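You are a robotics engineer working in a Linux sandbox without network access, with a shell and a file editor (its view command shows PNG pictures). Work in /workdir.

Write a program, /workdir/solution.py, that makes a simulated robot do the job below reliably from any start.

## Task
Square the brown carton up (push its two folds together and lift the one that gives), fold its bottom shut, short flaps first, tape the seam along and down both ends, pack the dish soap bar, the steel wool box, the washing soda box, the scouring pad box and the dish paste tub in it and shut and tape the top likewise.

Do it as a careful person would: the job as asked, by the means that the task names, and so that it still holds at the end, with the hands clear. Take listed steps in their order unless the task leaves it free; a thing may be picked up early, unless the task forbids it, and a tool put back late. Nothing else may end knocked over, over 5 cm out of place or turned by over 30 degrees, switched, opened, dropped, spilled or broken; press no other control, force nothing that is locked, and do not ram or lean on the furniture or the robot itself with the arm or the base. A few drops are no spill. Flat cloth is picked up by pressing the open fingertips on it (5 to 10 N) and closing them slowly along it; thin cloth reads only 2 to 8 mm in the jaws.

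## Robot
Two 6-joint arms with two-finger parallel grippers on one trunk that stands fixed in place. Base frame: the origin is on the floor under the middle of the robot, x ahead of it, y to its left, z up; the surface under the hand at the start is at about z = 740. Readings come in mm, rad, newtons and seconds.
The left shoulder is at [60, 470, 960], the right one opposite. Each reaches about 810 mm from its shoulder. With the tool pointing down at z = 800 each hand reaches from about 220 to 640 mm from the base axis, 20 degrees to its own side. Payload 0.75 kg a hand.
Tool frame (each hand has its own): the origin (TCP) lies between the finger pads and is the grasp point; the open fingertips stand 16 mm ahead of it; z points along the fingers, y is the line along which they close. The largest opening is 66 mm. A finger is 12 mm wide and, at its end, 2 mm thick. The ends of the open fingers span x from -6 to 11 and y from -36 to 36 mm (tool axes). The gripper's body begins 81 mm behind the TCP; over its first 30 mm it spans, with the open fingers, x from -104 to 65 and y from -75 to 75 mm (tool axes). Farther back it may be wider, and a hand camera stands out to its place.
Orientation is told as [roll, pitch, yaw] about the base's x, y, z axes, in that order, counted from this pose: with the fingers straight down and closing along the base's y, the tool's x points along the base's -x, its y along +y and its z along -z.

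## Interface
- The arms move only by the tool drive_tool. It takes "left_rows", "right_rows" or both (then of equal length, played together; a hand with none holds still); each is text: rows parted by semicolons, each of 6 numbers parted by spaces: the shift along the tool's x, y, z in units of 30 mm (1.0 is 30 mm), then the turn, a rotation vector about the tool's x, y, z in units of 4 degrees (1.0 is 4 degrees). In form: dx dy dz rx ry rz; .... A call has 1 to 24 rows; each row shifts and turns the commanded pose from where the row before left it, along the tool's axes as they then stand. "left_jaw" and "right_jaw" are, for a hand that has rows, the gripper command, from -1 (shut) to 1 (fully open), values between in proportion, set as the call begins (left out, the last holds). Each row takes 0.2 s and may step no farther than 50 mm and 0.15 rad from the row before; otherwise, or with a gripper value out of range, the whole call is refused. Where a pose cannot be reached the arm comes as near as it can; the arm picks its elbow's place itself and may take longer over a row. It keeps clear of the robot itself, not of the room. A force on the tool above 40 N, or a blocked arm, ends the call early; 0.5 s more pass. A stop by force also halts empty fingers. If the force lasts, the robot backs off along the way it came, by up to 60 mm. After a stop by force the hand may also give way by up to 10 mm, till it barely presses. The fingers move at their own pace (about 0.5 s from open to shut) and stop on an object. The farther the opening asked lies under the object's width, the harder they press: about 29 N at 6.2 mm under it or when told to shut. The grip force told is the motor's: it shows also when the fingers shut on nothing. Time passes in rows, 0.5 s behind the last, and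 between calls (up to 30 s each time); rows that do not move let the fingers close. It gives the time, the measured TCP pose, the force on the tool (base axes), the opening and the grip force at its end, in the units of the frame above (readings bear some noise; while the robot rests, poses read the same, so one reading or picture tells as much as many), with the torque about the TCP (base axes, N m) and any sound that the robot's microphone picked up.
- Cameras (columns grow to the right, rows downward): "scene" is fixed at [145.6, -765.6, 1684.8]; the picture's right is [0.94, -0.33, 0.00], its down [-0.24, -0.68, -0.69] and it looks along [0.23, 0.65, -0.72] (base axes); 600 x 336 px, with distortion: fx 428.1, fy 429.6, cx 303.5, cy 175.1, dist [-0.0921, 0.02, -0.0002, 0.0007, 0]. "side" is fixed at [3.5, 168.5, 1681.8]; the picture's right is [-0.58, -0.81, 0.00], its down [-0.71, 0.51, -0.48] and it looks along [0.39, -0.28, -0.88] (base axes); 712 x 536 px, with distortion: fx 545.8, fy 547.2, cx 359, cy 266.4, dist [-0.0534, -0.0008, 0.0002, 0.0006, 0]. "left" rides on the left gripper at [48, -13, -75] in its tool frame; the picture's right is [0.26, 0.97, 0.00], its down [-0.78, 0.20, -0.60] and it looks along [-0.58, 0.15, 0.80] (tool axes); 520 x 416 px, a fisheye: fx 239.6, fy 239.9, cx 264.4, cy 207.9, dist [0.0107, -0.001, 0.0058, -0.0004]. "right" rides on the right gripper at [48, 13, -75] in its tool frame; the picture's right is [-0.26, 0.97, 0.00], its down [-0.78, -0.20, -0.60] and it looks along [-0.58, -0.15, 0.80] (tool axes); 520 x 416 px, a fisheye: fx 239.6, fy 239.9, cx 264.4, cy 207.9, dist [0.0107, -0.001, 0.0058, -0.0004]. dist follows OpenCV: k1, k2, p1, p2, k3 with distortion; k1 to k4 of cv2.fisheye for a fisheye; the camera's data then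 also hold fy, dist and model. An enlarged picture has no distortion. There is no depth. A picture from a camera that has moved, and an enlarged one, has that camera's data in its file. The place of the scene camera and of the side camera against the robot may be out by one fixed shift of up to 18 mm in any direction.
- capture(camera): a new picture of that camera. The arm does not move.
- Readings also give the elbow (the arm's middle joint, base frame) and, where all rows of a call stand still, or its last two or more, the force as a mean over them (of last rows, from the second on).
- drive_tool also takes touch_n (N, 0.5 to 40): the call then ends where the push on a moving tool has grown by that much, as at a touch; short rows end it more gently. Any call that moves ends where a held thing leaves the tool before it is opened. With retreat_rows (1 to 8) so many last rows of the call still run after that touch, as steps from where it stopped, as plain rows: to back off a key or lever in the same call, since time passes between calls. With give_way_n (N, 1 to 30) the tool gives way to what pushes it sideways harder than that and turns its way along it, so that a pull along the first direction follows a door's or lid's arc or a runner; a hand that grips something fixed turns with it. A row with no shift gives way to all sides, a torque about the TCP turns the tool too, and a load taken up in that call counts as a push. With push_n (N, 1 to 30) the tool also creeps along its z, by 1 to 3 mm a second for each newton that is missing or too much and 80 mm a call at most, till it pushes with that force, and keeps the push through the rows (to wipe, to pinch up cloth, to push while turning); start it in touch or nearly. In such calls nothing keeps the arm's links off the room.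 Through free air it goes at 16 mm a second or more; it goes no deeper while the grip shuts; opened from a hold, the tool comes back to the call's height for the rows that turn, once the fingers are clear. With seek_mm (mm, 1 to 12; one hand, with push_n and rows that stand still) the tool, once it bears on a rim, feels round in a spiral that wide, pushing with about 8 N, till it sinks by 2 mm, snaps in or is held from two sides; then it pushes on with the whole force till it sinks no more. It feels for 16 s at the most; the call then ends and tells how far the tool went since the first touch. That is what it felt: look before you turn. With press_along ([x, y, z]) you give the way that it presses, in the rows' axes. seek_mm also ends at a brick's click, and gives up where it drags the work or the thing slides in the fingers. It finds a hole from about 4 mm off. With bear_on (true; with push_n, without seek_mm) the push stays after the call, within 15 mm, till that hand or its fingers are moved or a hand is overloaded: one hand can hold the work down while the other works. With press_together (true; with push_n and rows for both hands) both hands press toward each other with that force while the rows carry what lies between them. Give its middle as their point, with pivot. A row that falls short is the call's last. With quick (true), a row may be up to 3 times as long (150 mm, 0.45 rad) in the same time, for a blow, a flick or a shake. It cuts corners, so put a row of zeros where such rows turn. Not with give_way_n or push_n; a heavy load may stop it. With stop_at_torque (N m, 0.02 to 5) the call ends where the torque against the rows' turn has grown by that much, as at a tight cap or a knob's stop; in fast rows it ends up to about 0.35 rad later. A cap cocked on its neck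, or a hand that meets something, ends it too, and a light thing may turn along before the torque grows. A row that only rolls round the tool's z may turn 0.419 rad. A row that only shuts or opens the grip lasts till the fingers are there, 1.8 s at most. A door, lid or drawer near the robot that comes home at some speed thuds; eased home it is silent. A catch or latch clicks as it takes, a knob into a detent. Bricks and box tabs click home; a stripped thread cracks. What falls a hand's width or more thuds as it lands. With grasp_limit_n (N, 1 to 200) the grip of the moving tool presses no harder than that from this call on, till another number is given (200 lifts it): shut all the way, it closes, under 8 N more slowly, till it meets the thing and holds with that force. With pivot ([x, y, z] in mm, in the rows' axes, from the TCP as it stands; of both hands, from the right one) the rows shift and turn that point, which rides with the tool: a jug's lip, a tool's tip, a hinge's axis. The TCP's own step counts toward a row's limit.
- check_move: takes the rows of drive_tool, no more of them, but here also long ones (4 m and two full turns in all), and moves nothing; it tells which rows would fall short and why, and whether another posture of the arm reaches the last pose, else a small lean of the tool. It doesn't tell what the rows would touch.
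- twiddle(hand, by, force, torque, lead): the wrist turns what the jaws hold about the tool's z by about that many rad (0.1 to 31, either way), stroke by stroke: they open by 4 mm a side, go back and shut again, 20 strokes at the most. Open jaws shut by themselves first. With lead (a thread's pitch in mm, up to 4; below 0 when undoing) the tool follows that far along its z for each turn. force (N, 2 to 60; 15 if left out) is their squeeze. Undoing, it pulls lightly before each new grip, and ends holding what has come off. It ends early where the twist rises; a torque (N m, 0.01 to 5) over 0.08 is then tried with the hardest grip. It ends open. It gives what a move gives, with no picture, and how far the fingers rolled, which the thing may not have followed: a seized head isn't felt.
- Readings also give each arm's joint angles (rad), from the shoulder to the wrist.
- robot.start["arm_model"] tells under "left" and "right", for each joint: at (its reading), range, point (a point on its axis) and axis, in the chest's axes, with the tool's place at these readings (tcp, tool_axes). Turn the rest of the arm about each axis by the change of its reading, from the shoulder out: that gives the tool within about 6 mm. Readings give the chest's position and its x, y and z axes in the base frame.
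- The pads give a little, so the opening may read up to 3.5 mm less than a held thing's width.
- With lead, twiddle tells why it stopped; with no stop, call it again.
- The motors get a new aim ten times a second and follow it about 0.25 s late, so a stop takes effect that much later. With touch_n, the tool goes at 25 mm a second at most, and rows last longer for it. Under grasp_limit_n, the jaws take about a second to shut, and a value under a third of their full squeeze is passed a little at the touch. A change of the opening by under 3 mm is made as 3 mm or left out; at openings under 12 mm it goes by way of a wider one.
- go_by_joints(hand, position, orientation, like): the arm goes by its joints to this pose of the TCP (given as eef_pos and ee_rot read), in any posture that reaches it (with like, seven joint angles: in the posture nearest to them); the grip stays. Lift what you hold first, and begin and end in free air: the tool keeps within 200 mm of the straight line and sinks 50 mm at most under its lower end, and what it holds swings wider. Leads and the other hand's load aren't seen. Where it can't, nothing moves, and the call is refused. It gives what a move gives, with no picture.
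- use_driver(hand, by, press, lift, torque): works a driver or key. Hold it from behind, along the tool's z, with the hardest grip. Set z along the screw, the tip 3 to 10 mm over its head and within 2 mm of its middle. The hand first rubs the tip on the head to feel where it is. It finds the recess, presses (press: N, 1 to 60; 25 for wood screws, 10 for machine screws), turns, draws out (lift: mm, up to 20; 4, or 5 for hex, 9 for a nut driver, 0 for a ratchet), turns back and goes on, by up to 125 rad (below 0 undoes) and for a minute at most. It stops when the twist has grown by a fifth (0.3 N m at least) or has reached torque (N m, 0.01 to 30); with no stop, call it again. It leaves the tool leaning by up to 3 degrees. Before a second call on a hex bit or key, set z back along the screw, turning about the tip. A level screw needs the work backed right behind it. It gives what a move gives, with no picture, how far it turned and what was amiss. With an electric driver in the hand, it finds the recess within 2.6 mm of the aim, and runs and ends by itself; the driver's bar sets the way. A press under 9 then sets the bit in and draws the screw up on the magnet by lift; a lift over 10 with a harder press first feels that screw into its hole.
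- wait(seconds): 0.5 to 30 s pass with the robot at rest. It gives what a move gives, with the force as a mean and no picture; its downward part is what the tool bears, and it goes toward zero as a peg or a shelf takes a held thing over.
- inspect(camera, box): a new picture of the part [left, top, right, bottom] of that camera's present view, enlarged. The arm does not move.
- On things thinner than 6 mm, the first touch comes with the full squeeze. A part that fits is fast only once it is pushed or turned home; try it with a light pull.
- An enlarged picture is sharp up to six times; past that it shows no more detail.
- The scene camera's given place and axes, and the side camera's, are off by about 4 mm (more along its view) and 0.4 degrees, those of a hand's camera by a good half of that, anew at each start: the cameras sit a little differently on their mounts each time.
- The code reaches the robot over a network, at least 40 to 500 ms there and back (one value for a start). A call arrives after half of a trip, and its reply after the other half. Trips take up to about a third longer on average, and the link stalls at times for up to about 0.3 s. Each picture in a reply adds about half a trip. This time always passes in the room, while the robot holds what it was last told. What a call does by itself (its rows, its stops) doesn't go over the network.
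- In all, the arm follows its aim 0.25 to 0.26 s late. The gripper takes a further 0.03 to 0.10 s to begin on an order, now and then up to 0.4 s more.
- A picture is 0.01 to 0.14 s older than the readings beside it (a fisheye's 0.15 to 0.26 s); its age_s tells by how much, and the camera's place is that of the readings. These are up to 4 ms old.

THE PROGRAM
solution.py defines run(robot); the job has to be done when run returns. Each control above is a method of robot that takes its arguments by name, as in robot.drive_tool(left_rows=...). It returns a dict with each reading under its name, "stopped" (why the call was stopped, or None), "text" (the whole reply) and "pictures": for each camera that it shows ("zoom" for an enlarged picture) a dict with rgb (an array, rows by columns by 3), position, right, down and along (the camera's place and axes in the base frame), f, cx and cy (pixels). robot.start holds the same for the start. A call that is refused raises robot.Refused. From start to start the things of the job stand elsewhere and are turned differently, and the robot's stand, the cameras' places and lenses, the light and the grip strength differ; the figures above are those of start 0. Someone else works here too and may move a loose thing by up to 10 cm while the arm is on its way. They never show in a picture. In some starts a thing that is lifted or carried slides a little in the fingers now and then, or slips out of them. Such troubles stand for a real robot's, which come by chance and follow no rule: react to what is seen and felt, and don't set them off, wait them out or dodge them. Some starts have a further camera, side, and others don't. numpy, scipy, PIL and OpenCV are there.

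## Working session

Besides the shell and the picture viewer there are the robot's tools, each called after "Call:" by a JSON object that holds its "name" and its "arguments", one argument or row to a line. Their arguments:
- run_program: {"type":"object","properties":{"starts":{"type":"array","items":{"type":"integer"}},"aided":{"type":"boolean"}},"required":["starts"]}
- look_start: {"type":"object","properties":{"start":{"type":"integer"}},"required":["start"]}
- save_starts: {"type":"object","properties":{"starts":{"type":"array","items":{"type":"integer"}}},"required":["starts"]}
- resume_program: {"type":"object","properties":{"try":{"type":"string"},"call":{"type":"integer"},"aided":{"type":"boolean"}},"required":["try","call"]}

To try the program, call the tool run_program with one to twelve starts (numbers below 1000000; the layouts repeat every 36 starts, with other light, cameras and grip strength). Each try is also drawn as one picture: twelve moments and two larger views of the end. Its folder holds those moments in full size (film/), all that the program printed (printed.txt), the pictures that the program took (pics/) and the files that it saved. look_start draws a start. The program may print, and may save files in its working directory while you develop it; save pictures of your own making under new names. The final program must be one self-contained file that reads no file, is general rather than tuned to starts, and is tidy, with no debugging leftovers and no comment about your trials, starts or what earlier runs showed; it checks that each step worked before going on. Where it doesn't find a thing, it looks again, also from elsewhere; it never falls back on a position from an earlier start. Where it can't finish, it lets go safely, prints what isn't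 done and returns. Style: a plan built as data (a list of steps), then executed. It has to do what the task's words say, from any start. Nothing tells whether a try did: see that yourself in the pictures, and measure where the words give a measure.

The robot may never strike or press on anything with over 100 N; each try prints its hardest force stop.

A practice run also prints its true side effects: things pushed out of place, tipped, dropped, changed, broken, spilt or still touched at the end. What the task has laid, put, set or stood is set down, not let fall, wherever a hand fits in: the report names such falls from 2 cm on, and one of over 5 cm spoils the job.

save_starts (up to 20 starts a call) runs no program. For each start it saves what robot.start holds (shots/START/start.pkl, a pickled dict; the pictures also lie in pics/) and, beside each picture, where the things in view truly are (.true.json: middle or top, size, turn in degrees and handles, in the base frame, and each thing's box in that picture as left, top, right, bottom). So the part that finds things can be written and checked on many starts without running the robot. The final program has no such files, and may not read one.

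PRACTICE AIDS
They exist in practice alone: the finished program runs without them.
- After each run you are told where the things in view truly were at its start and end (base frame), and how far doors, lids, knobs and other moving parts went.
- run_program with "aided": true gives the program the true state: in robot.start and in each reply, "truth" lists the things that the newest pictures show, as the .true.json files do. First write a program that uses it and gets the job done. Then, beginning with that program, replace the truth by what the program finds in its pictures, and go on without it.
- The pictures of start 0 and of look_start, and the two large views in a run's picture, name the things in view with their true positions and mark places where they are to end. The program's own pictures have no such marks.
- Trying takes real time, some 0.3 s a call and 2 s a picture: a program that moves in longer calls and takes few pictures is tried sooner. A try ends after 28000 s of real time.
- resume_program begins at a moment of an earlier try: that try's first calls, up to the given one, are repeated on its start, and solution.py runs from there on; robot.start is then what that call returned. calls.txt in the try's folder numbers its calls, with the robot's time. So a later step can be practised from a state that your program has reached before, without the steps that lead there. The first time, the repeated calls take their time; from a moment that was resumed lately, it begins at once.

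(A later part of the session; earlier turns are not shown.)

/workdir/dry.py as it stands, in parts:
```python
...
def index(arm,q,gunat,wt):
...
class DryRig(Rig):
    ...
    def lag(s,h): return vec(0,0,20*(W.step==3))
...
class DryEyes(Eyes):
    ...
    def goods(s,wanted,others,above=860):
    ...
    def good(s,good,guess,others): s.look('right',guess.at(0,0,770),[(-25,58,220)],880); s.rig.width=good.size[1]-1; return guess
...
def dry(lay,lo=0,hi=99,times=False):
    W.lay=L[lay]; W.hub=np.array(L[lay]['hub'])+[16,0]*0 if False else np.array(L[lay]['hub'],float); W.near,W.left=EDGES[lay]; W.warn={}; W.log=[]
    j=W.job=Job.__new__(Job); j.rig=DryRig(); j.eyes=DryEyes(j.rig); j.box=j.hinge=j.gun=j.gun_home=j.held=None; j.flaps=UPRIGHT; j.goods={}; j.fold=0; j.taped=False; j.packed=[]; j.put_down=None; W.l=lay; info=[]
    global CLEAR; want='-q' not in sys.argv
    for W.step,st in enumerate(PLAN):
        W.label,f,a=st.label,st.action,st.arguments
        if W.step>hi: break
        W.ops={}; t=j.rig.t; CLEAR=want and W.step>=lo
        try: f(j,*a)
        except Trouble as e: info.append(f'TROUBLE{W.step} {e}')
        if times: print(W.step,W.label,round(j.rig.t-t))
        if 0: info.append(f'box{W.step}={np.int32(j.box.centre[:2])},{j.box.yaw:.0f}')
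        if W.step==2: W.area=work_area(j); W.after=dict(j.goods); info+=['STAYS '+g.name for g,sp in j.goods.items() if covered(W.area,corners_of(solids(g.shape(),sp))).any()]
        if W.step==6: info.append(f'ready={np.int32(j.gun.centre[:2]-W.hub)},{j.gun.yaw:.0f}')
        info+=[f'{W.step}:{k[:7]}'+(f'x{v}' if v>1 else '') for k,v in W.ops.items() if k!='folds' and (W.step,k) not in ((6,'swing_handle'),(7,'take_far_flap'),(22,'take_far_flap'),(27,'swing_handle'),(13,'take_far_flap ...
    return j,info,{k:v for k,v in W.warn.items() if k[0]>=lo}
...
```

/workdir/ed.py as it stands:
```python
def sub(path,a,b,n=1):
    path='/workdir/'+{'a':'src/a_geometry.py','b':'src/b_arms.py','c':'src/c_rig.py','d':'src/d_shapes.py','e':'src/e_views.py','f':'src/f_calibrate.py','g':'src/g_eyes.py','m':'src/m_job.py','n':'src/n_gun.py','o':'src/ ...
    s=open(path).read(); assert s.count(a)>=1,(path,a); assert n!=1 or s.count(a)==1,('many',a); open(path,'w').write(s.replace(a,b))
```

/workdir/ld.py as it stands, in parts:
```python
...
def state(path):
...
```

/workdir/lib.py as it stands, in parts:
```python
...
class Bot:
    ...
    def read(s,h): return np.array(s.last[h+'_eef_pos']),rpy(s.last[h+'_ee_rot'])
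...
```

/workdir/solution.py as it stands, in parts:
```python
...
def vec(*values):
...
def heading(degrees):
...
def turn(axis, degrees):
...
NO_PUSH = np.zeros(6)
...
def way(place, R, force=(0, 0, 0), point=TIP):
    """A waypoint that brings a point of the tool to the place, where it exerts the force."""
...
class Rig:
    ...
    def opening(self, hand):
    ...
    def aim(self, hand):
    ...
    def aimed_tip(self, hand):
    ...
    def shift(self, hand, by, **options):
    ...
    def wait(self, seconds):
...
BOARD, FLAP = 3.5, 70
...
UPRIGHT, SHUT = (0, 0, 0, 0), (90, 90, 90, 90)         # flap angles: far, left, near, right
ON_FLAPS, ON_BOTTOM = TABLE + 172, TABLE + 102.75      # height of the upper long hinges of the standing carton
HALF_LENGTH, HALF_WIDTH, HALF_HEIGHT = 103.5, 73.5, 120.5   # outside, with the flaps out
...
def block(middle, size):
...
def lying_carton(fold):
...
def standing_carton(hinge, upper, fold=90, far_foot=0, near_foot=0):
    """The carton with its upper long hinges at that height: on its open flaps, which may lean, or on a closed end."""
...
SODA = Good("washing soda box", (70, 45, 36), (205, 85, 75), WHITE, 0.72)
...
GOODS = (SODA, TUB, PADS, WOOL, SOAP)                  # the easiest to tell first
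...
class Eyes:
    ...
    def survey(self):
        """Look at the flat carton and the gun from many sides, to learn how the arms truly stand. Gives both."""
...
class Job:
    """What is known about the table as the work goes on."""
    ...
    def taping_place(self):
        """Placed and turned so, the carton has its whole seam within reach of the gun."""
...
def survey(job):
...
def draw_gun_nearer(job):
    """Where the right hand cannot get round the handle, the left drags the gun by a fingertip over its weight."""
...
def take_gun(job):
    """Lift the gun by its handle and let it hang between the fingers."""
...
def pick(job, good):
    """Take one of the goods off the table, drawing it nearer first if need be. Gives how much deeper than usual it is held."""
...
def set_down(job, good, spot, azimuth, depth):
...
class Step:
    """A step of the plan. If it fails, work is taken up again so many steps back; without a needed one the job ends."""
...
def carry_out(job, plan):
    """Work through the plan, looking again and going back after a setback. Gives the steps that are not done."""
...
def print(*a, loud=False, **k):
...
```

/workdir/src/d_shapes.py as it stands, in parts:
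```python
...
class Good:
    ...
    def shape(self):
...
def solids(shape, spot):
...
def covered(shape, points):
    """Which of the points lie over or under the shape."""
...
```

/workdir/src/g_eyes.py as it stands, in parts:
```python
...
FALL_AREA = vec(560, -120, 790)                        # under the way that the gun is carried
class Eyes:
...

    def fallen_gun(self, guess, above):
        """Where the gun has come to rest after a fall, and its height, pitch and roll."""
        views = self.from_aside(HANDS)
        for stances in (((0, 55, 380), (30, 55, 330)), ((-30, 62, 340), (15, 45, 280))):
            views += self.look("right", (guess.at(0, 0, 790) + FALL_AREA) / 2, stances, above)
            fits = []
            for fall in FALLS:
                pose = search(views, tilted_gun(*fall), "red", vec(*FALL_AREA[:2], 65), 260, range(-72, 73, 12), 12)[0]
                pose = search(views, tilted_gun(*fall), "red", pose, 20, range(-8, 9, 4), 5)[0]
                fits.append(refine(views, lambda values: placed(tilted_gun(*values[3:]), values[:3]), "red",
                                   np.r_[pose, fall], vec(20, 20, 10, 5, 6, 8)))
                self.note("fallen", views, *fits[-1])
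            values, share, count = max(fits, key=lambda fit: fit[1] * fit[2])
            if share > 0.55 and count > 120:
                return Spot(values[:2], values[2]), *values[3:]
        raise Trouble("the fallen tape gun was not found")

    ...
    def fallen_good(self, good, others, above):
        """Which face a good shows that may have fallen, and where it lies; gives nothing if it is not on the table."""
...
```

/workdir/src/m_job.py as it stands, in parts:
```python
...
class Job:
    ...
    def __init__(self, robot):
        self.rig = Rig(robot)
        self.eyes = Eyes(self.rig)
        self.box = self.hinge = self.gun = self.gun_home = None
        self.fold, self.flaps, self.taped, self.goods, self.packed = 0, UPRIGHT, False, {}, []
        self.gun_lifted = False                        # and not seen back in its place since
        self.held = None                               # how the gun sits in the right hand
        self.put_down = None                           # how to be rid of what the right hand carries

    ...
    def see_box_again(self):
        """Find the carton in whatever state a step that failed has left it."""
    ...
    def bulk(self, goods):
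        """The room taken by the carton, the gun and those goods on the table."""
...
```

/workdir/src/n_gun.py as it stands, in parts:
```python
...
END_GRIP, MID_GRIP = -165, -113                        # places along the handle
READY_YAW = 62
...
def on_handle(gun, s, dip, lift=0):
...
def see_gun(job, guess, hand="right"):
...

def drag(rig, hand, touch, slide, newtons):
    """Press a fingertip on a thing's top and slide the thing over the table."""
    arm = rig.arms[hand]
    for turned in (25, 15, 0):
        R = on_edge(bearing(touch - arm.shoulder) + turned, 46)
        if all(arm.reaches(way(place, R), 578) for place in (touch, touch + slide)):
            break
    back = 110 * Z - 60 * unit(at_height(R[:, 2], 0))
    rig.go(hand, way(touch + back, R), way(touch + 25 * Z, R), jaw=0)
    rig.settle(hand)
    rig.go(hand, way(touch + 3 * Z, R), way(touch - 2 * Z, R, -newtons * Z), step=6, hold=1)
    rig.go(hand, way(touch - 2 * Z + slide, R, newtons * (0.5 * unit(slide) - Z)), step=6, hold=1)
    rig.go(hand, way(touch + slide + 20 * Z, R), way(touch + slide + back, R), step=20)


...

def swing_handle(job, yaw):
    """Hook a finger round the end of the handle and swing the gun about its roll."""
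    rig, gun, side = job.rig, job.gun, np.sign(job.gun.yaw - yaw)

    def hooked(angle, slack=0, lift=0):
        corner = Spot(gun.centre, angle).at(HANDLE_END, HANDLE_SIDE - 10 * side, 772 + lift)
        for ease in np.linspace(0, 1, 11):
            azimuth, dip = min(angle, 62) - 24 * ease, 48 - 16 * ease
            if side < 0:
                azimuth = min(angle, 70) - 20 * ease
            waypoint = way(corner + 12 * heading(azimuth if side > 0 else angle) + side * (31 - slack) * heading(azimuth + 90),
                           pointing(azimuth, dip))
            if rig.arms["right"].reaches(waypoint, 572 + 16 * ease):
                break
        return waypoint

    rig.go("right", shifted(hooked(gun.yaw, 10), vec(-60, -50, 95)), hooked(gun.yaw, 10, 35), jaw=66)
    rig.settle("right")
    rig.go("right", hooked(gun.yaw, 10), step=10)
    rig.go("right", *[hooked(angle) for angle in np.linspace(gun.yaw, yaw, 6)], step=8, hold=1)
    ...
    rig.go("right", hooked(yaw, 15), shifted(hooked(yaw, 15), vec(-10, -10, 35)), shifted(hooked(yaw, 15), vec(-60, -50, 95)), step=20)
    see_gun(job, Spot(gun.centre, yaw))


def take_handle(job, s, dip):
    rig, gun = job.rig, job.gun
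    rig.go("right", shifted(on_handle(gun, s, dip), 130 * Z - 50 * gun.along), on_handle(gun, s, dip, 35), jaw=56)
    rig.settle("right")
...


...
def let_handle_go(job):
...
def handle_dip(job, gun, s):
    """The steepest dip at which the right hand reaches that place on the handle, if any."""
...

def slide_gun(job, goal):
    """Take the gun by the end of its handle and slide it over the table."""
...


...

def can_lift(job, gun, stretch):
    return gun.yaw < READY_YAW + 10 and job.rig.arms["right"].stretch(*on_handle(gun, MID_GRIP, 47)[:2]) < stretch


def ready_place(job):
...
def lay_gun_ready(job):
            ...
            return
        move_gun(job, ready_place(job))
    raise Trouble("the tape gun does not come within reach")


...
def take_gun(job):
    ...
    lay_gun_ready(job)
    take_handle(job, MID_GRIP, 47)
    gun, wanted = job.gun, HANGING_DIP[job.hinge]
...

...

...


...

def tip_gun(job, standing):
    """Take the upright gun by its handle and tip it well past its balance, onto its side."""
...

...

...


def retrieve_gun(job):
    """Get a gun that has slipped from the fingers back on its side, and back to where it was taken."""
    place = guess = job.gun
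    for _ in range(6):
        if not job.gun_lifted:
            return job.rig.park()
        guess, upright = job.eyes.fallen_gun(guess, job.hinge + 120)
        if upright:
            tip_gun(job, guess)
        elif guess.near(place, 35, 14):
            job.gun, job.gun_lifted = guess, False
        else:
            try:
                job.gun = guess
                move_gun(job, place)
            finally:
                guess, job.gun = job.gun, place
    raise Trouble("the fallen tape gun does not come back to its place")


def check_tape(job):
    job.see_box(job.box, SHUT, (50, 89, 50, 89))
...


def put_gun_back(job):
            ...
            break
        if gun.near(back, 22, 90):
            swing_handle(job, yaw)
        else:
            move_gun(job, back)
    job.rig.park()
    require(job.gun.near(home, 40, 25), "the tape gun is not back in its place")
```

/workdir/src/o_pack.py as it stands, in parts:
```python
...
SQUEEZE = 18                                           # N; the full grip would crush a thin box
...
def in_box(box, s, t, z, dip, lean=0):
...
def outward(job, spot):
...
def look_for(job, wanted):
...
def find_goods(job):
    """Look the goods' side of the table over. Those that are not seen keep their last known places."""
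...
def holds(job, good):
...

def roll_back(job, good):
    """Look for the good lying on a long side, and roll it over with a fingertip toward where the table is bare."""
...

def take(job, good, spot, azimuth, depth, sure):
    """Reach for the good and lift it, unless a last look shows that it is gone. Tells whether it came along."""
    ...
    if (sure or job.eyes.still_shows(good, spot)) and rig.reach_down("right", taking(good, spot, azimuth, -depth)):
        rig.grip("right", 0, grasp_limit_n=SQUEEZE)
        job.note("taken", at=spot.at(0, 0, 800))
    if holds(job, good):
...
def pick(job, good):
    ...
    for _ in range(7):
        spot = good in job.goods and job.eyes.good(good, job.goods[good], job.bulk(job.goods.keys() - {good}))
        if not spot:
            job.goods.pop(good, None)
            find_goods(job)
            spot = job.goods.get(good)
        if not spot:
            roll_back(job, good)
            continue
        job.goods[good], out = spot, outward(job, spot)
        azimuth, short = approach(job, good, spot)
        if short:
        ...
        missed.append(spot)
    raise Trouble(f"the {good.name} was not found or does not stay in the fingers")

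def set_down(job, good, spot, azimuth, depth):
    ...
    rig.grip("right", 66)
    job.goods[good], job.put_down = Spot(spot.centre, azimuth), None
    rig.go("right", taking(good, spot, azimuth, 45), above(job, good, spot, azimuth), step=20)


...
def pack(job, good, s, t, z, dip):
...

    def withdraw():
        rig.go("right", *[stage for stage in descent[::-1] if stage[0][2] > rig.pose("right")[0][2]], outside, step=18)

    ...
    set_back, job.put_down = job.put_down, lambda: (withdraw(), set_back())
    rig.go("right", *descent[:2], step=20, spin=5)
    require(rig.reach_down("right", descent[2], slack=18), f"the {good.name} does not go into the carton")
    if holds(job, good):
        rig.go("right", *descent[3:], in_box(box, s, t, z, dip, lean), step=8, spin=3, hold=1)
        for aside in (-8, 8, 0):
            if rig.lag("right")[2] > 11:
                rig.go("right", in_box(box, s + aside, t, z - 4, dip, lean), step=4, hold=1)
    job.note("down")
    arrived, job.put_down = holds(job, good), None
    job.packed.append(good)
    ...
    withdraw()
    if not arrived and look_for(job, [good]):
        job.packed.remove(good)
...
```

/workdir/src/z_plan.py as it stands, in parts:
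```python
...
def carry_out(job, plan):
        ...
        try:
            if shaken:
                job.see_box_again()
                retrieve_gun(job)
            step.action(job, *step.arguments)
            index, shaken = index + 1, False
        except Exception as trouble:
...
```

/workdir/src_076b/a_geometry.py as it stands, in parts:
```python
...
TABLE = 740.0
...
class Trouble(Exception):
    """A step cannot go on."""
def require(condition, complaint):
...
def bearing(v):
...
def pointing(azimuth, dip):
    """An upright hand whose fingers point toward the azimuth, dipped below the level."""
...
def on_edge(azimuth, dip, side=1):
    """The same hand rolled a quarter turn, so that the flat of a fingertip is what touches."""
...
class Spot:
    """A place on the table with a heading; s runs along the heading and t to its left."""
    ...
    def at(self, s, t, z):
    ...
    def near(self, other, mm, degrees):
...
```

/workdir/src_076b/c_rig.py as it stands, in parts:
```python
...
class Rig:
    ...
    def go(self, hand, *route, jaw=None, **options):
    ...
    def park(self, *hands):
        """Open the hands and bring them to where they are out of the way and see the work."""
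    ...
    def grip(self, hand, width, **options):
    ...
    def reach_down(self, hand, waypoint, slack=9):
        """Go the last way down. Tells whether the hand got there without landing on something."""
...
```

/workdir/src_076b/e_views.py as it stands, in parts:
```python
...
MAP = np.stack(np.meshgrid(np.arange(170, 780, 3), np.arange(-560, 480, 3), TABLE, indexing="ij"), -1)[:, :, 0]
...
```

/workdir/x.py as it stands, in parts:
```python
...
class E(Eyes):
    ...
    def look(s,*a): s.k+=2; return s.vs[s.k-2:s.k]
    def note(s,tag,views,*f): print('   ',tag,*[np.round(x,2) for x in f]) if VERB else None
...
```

```bash
cd /workdir && cat > e4.py <<'EOF'
from ed import sub
sub('g','''    def fallen_gun(self, guess, above):''','''    def fallen_gun(self, above):''')
sub('g','''        for stances in (((0, 55, 380), (30, 55, 330)), ((-30, 62, 340), (15, 45, 280))):
            views += self.look("right", (guess.at(0, 0, 790) + FALL_AREA) / 2, stances, above)
''','''        for target in (FALL_AREA + 30 * Y, FALL_AREA - 200 * Y):
            views += self.look("right", target, ((0, 55, 380), (30, 55, 330)), above)
''')
s=open('src/n_gun.py').read()
a=s.index('def tip_gun('); b=s.index('def check_tape(')
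s=s[:a]+'''def retrieve_gun(job):
    """Get a gun that has slipped from the fingers flat on its side, and back to where it was taken."""
    rig, place = job.rig, job.gun
    for _ in range(7):
        gun, height, pitch, roll = job.eyes.fallen_gun(job.hinge + 120)
        if roll < -45:
            drag(rig, "right", gun.at(0, 0, height + 56), -75 * gun.across, 6, [pointing(gun.yaw - 25, dip) for dip in (60, 52, 44)])
        elif max(abs(pitch), abs(roll)) > 6:
            drag(rig, "right", gun.at(0, 0, height + 28), 90 * gun.along, 7)
        elif gun.near(place, 50, 14):
            job.gun, job.gun_lifted = gun, False
            return rig.park()
        else:
            move_gun(job, gun, place)
        job.note("retrieving", at=FALL_AREA)
    raise Trouble("the fallen tape gun does not come back to its place")


'''+s[b:]
open('src/n_gun.py','w').write(s)
sub('z','''            if shaken:
                job.see_box_again()
                retrieve_gun(job)
''','''            if shaken:
                job.see_box_again()
            if shaken and job.gun_lifted:
                retrieve_gun(job)
''')
sub('n','''def drag(rig, hand, touch, slide, newtons):
    """Press a fingertip on a thing's top and slide the thing over the table."""
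    arm = rig.arms[hand]
    for turned in (25, 15, 0):
        R = on_edge(bearing(touch - arm.shoulder) + turned, 46)
''','''def drag(rig, hand, touch, slide, newtons, postures=()):
    """Press a fingertip on a thing's top and move it sideways: a flat thing slides, a tall one tips over."""
    arm = rig.arms[hand]
    for R in [*postures, *(on_edge(bearing(touch - arm.shoulder) + turned, 46) for turned in (25, 15, 0))]:
''')
# the moves of the gun take the gun's place and give where it should be now
sub('n','''def swing_handle(job, yaw):
    """Hook a finger round the end of the handle and swing the gun about its roll."""
    rig, gun, side = job.rig, job.gun, np.sign(job.gun.yaw - yaw)
''','''def swing_handle(job, gun, yaw):
    """Hook a finger round the end of the handle and swing the gun about its roll. Gives where it should lie now."""
    rig, side = job.rig, np.sign(gun.yaw - yaw)
''')
sub('n','''    see_gun(job, Spot(gun.centre, yaw))
''','''    return Spot(gun.centre, yaw)
''')
sub('n','''def take_handle(job, s, dip):
    rig, gun = job.rig, job.gun
''','''def take_handle(job, gun, s, dip):
    rig = job.rig
''')
sub('n','take_handle(job, MID_GRIP, 47)','take_handle(job, job.gun, MID_GRIP, 47)')
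s=open('src/n_gun.py').read()
a=s.index('def slide_gun('); b=s.index('def can_lift(')
s=s[:a]+'''def slide_gun(job, start, goal):
    """Take the gun by the end of its handle and slide it over the table. Gives where it should lie now."""
    take_handle(job, start, END_GRIP, handle_dip(job, start, END_GRIP))
    stages = [start.toward(goal, share) for share in np.linspace(0.25, 1, 4)]
    job.rig.go("right", *[on_handle(gun, END_GRIP, handle_dip(job, gun, END_GRIP) or 36, 2) for gun in stages],
               step=8, spin=3, hold=1)
    let_handle_go(job)
    return goal


def move_gun(job, gun, goal):
    """Slide the gun as far toward the goal as the hand reaches, or else swing its handle to where it can be taken."""
    if gun.yaw < READY_YAW + 10 and handle_dip(job, gun, END_GRIP):
        stages = (gun.toward(goal, share) for share in np.linspace(1, 0, 21))
        return slide_gun(job, gun, next(stage for stage in stages if handle_dip(job, stage, END_GRIP)))
    return swing_handle(job, gun, min(READY_YAW, gun.yaw - 8))


'''+s[b:]
open('src/n_gun.py','w').write(s)
sub('n','        move_gun(job, ready_place(job))\n','        see_gun(job, move_gun(job, job.gun, ready_place(job)))\n')
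sub('n','''        if gun.near(back, 22, 90):
            swing_handle(job, yaw)
        else:
            move_gun(job, back)
''','''        see_gun(job, swing_handle(job, gun, yaw) if gun.near(back, 22, 90) else move_gun(job, gun, back))
''')
# goods
s=open('src/o_pack.py').read()
a=s.index('def roll_back('); b=s.index('def take(')
s=s[:a]+'''def look_for_fallen(job, good):
    return job.eyes.fallen_good(good, job.bulk(job.goods.keys() - {good}), (job.hinge or 770) + 115)


def topple(job, face, spot):
    """Tip a good that rests on a narrow face over with a fingertip, toward where the table is bare."""
    _, width, height = face.size

    def room(side):
        return job.eyes.bare[covered(solids(face.shape(), Spot(spot.centre + (width + 25) * side, spot.yaw)), MAP)].sum()

    toward = max((spot.across, -spot.across), key=room)
    drag(job.rig, "right", spot.at(0, 0, TABLE + height + 2) + 5 * toward, 55 * toward, 4)
    job.note("toppled", at=spot.at(0, 0, 800), size=400)


def locate(job, good):
    """Where the good lies on a broad face: near its last place, elsewhere, or after being tipped back from a fall."""
    if good not in job.unsettled:
        spot = good in job.goods and job.eyes.good(good, job.goods[good], job.bulk(job.goods.keys() - {good}))
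        if not spot:
            job.goods.pop(good, None)
            find_goods(job)
        if spot or good in job.goods:
            return spot or job.goods[good]
    for _ in range(4):
        seen = look_for_fallen(job, good)
        require(seen, f"the {good.name} was not found")
        face, spot = seen
        if face.size[2] == good.size[2]:
            return spot
        topple(job, face, spot)
    raise Trouble(f"the {good.name} does not lie flat")


'''+s[b:]
open('src/o_pack.py','w').write(s)
sub('o','''        spot = good in job.goods and job.eyes.good(good, job.goods[good], job.bulk(job.goods.keys() - {good}))
        if not spot:
            job.goods.pop(good, None)
            find_goods(job)
            spot = job.goods.get(good)
        if not spot:
            roll_back(job, good)
            continue
        job.goods[good], out = spot, outward(job, spot)
''','''        spot = job.goods[good] = locate(job, good)
        out = outward(job, spot)
''')
sub('o','''        rig.grip("right", 0, grasp_limit_n=SQUEEZE)
''','''        job.unsettled.add(good)
        rig.grip("right", 0, grasp_limit_n=SQUEEZE)
''')
sub('o','''    job.goods[good], job.put_down = Spot(spot.centre, azimuth), None
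''','''    job.goods[good], job.put_down = Spot(spot.centre, azimuth), None
    job.unsettled.discard(good)
''')
sub('o','''    raise Trouble(f"the {good.name} was not found or does not stay in the fingers")''','''    raise Trouble(f"the {good.name} does not stay in the fingers")''')
sub('o','''    rig.go("right", *descent[:2], step=20, spin=5)
    require(rig.reach_down("right", descent[2], slack=18), f"the {good.name} does not go into the carton")
    if holds(job, good):
        rig.go("right", *descent[3:], in_box(box, s, t, z, dip, lean), step=8, spin=3, hold=1)
        for aside in (-8, 8, 0):
            if rig.lag("right")[2] > 11:
                rig.go("right", in_box(box, s + aside, t, z - 4, dip, lean), step=4, hold=1)
    job.note("down")
''','''    try:
        lower_in()
    except Trouble:
        if holds(job, good):
            raise
    job.note("down")
''')
sub('o','''    def withdraw():
''','''    def lower_in():
        rig.go("right", *descent[:2], step=20, spin=5)
        require(rig.reach_down("right", descent[2], slack=18) and holds(job, good), f"the {good.name} does not go into the carton")
        rig.go("right", *descent[3:], in_box(box, s, t, z, dip, lean), step=8, spin=3, hold=1)
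        for aside in (-8, 8, 0):
            if rig.lag("right")[2] > 11:
                rig.go("right", in_box(box, s + aside, t, z - 4, dip, lean), step=4, hold=1)

    def withdraw():
''')
sub('o','''    if not arrived and look_for(job, [good]):''','''    if not arrived and look_for_fallen(job, good):''')
sub('m','''        self.gun_lifted = False                        # and not seen back in its place since
''','''        self.unsettled = set()                         # goods that were gripped and not set down since
        self.gun_lifted = False                        # and not seen back in its place since
''')
EOF
python3 e4.py && sed -i 's/j.put_down=None; W.l=lay/j.put_down=None; j.unsettled=set(); j.gun_lifted=False; W.l=lay/' dry.py && sed -n '/^def clear_work_area/,/^def place_for_packing/p' src/o_pack.py && python3 dry.py 3 6 13 -q -i
```

```text
def clear_work_area(job):
    """Set aside the goods that lie where the work is to be done."""
    find_goods(job)
    area = work_area(job)
    for good in sorted(job.goods, key=lambda good: -job.goods[good].centre[0]):
        points = between(corners_of(solids(good.shape(), job.goods[good])), *edge_points(good.shape(), 12))
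        spot = covered(area, points).any() and free_place(job, good, area)
        if spot:
            depth = pick(job, good)
            set_down(job, good, spot, spot.yaw, depth)
    job.rig.park()


def place_for_packing(job):
3 t=1069 2:set_dow ready=[-18 -35],62 6:slide_g 18:drag 27:slide_g
6 t=1113 2:drag 2:set_dowx2 ready=[-24 -45],62 6:slide_g 15:drag 27:slide_g
13 t=1165 1:drag STAYS dish soap bar 2:drag 2:set_dowx4 ready=[ -63 -104],62 6:slide_g 27:slide_g
1 l far n=1 13:-3 n30,n32,n33,n34
3 l q4 n=1 6:-1 m81,m83
4 l far n=1 13:-8 m214
10 r lift n=3 6:-6 13:-5 3:-4 n319
25 r lift n=3 6:-6 13:-6 3:-5 n319
27 r far n=1 13:-2 n84
27 r room1 n=1 13:-0 n84
```

```bash
cd /workdir && cat > e5.py <<'EOF'
from ed import sub
sub('o','''    job.note("set down", at=spot.at(0, 0, 800))
''','''    job.note("set down", at=spot.at(0, 0, 800))
    require(holds(job, good), f"the {good.name} has slipped from the fingers")
''')
sub('m','''        box = standing_carton(self.hinge, UPRIGHT) if self.hinge else lying_carton(2)
''','''        tall = (self.hinge or TABLE) + FLAP - TABLE
        box = [block((TABLE + tall / 2) * Z, vec(2 * HALF_LENGTH, 2 * HALF_WIDTH, tall))] if self.hinge else lying_carton(2)
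''')
EOF
python3 e5.py; cat > xdrop.py <<'EOF'
G=take_gun.__globals__
G['hold_lid']=lambda job,s: job.rig.wait(2)
G['lid_is_held']=lambda job: True
job.step=0; job.see_box_again=lambda: None
survey(job); draw_gun_nearer(job); carry_out(job,[Step('clear',clear_work_area)])
seed=int(abs(job.gun_home.centre[1]+job.goods[SODA].centre[0])*10)
def truth(tag,key,at):
    T=_note(job,tag,at=at,size=500) or {}
    print('TRUE',tag,[(k,t.get('centre'),t.get('yaw'),t.get('tilt')) for k,t in T.items() if key in k],rig.n)
_note=Job.note; watch={}
def note2(job,tag,**k):
    if tag in('toppled','retrieving'): return truth(tag,watch['key'],k['at'])
Job.note=note2
def drop(job,good,how):
    watch['key']=good.name
    depth=pick(job,good); spot=watch['spot']=job.goods[good]; p,R,_=rig.aim('right'); az=watch['az']=bearing(R[:,2])
    if how==0:
        rig.grip('right',0,grasp_limit_n=1); rig.wait(1.5); rig.shift('right',-35*Z)
    else:
        rig.go('right',way(rig.aimed_tip('right')-35*Z,turn(heading(az),62)@R),hold=2)
    rig.grip('right',66); job.put_down=None; truth('dropped%d'%how,good.name,spot.at(0,0,780)); rig.go('right',(p,R,NO_PUSH))
def again(job,good):
    depth=pick(job,good); set_down(job,good,watch['spot'],watch['az'],depth); truth('again',good.name,watch['spot'].at(0,0,780))
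for k in range(2):
    good=GOODS[(seed+2*k)%5]
    print('undone',[s.label for s in carry_out(job,[Step('drop',drop,good,k),Step('again',again,good)])])
rig.park(); watch['key']='gun'
job.hinge=ON_BOTTOM; job.box=job.taping_place()
_go=rig.go; state={'arm':'lay_gun_down'}
def go(hand,*route,**k):
    if state['arm']!=sys._getframe(1).f_code.co_name: return _go(hand,*route,**k)
    state['arm']=None; _go(hand,*route,**k)
    rig.grip('right',0,grasp_limit_n=1+seed%3); rig.wait(1.5)
    if rig.opening('right')>5: rig.grip('right',30); rig.grip('right',0)
    truth('dropped','gun',vec(560,-120,800)); raise Trouble('slip')
rig.go=go
def show(job): truth('after','gun',vec(560,-60,800))
print('undone',[s.label for s in carry_out(job,[Step('ready',make_gun_ready),Step('take',take_gun),Step('lay',lay_gun_down),Step('show',show)])][:2],loud=True)
EOF
python3 build.py -x /workdir/xdrop.py -c scene; python3 -m pyflakes solution.py 2>/dev/null | head
```

```text
2296 lines
```

```bash
cd /workdir && sed -i "s/watch={}/watch={'key':'box'}/" xdrop.py
```

```text
(no output)
```

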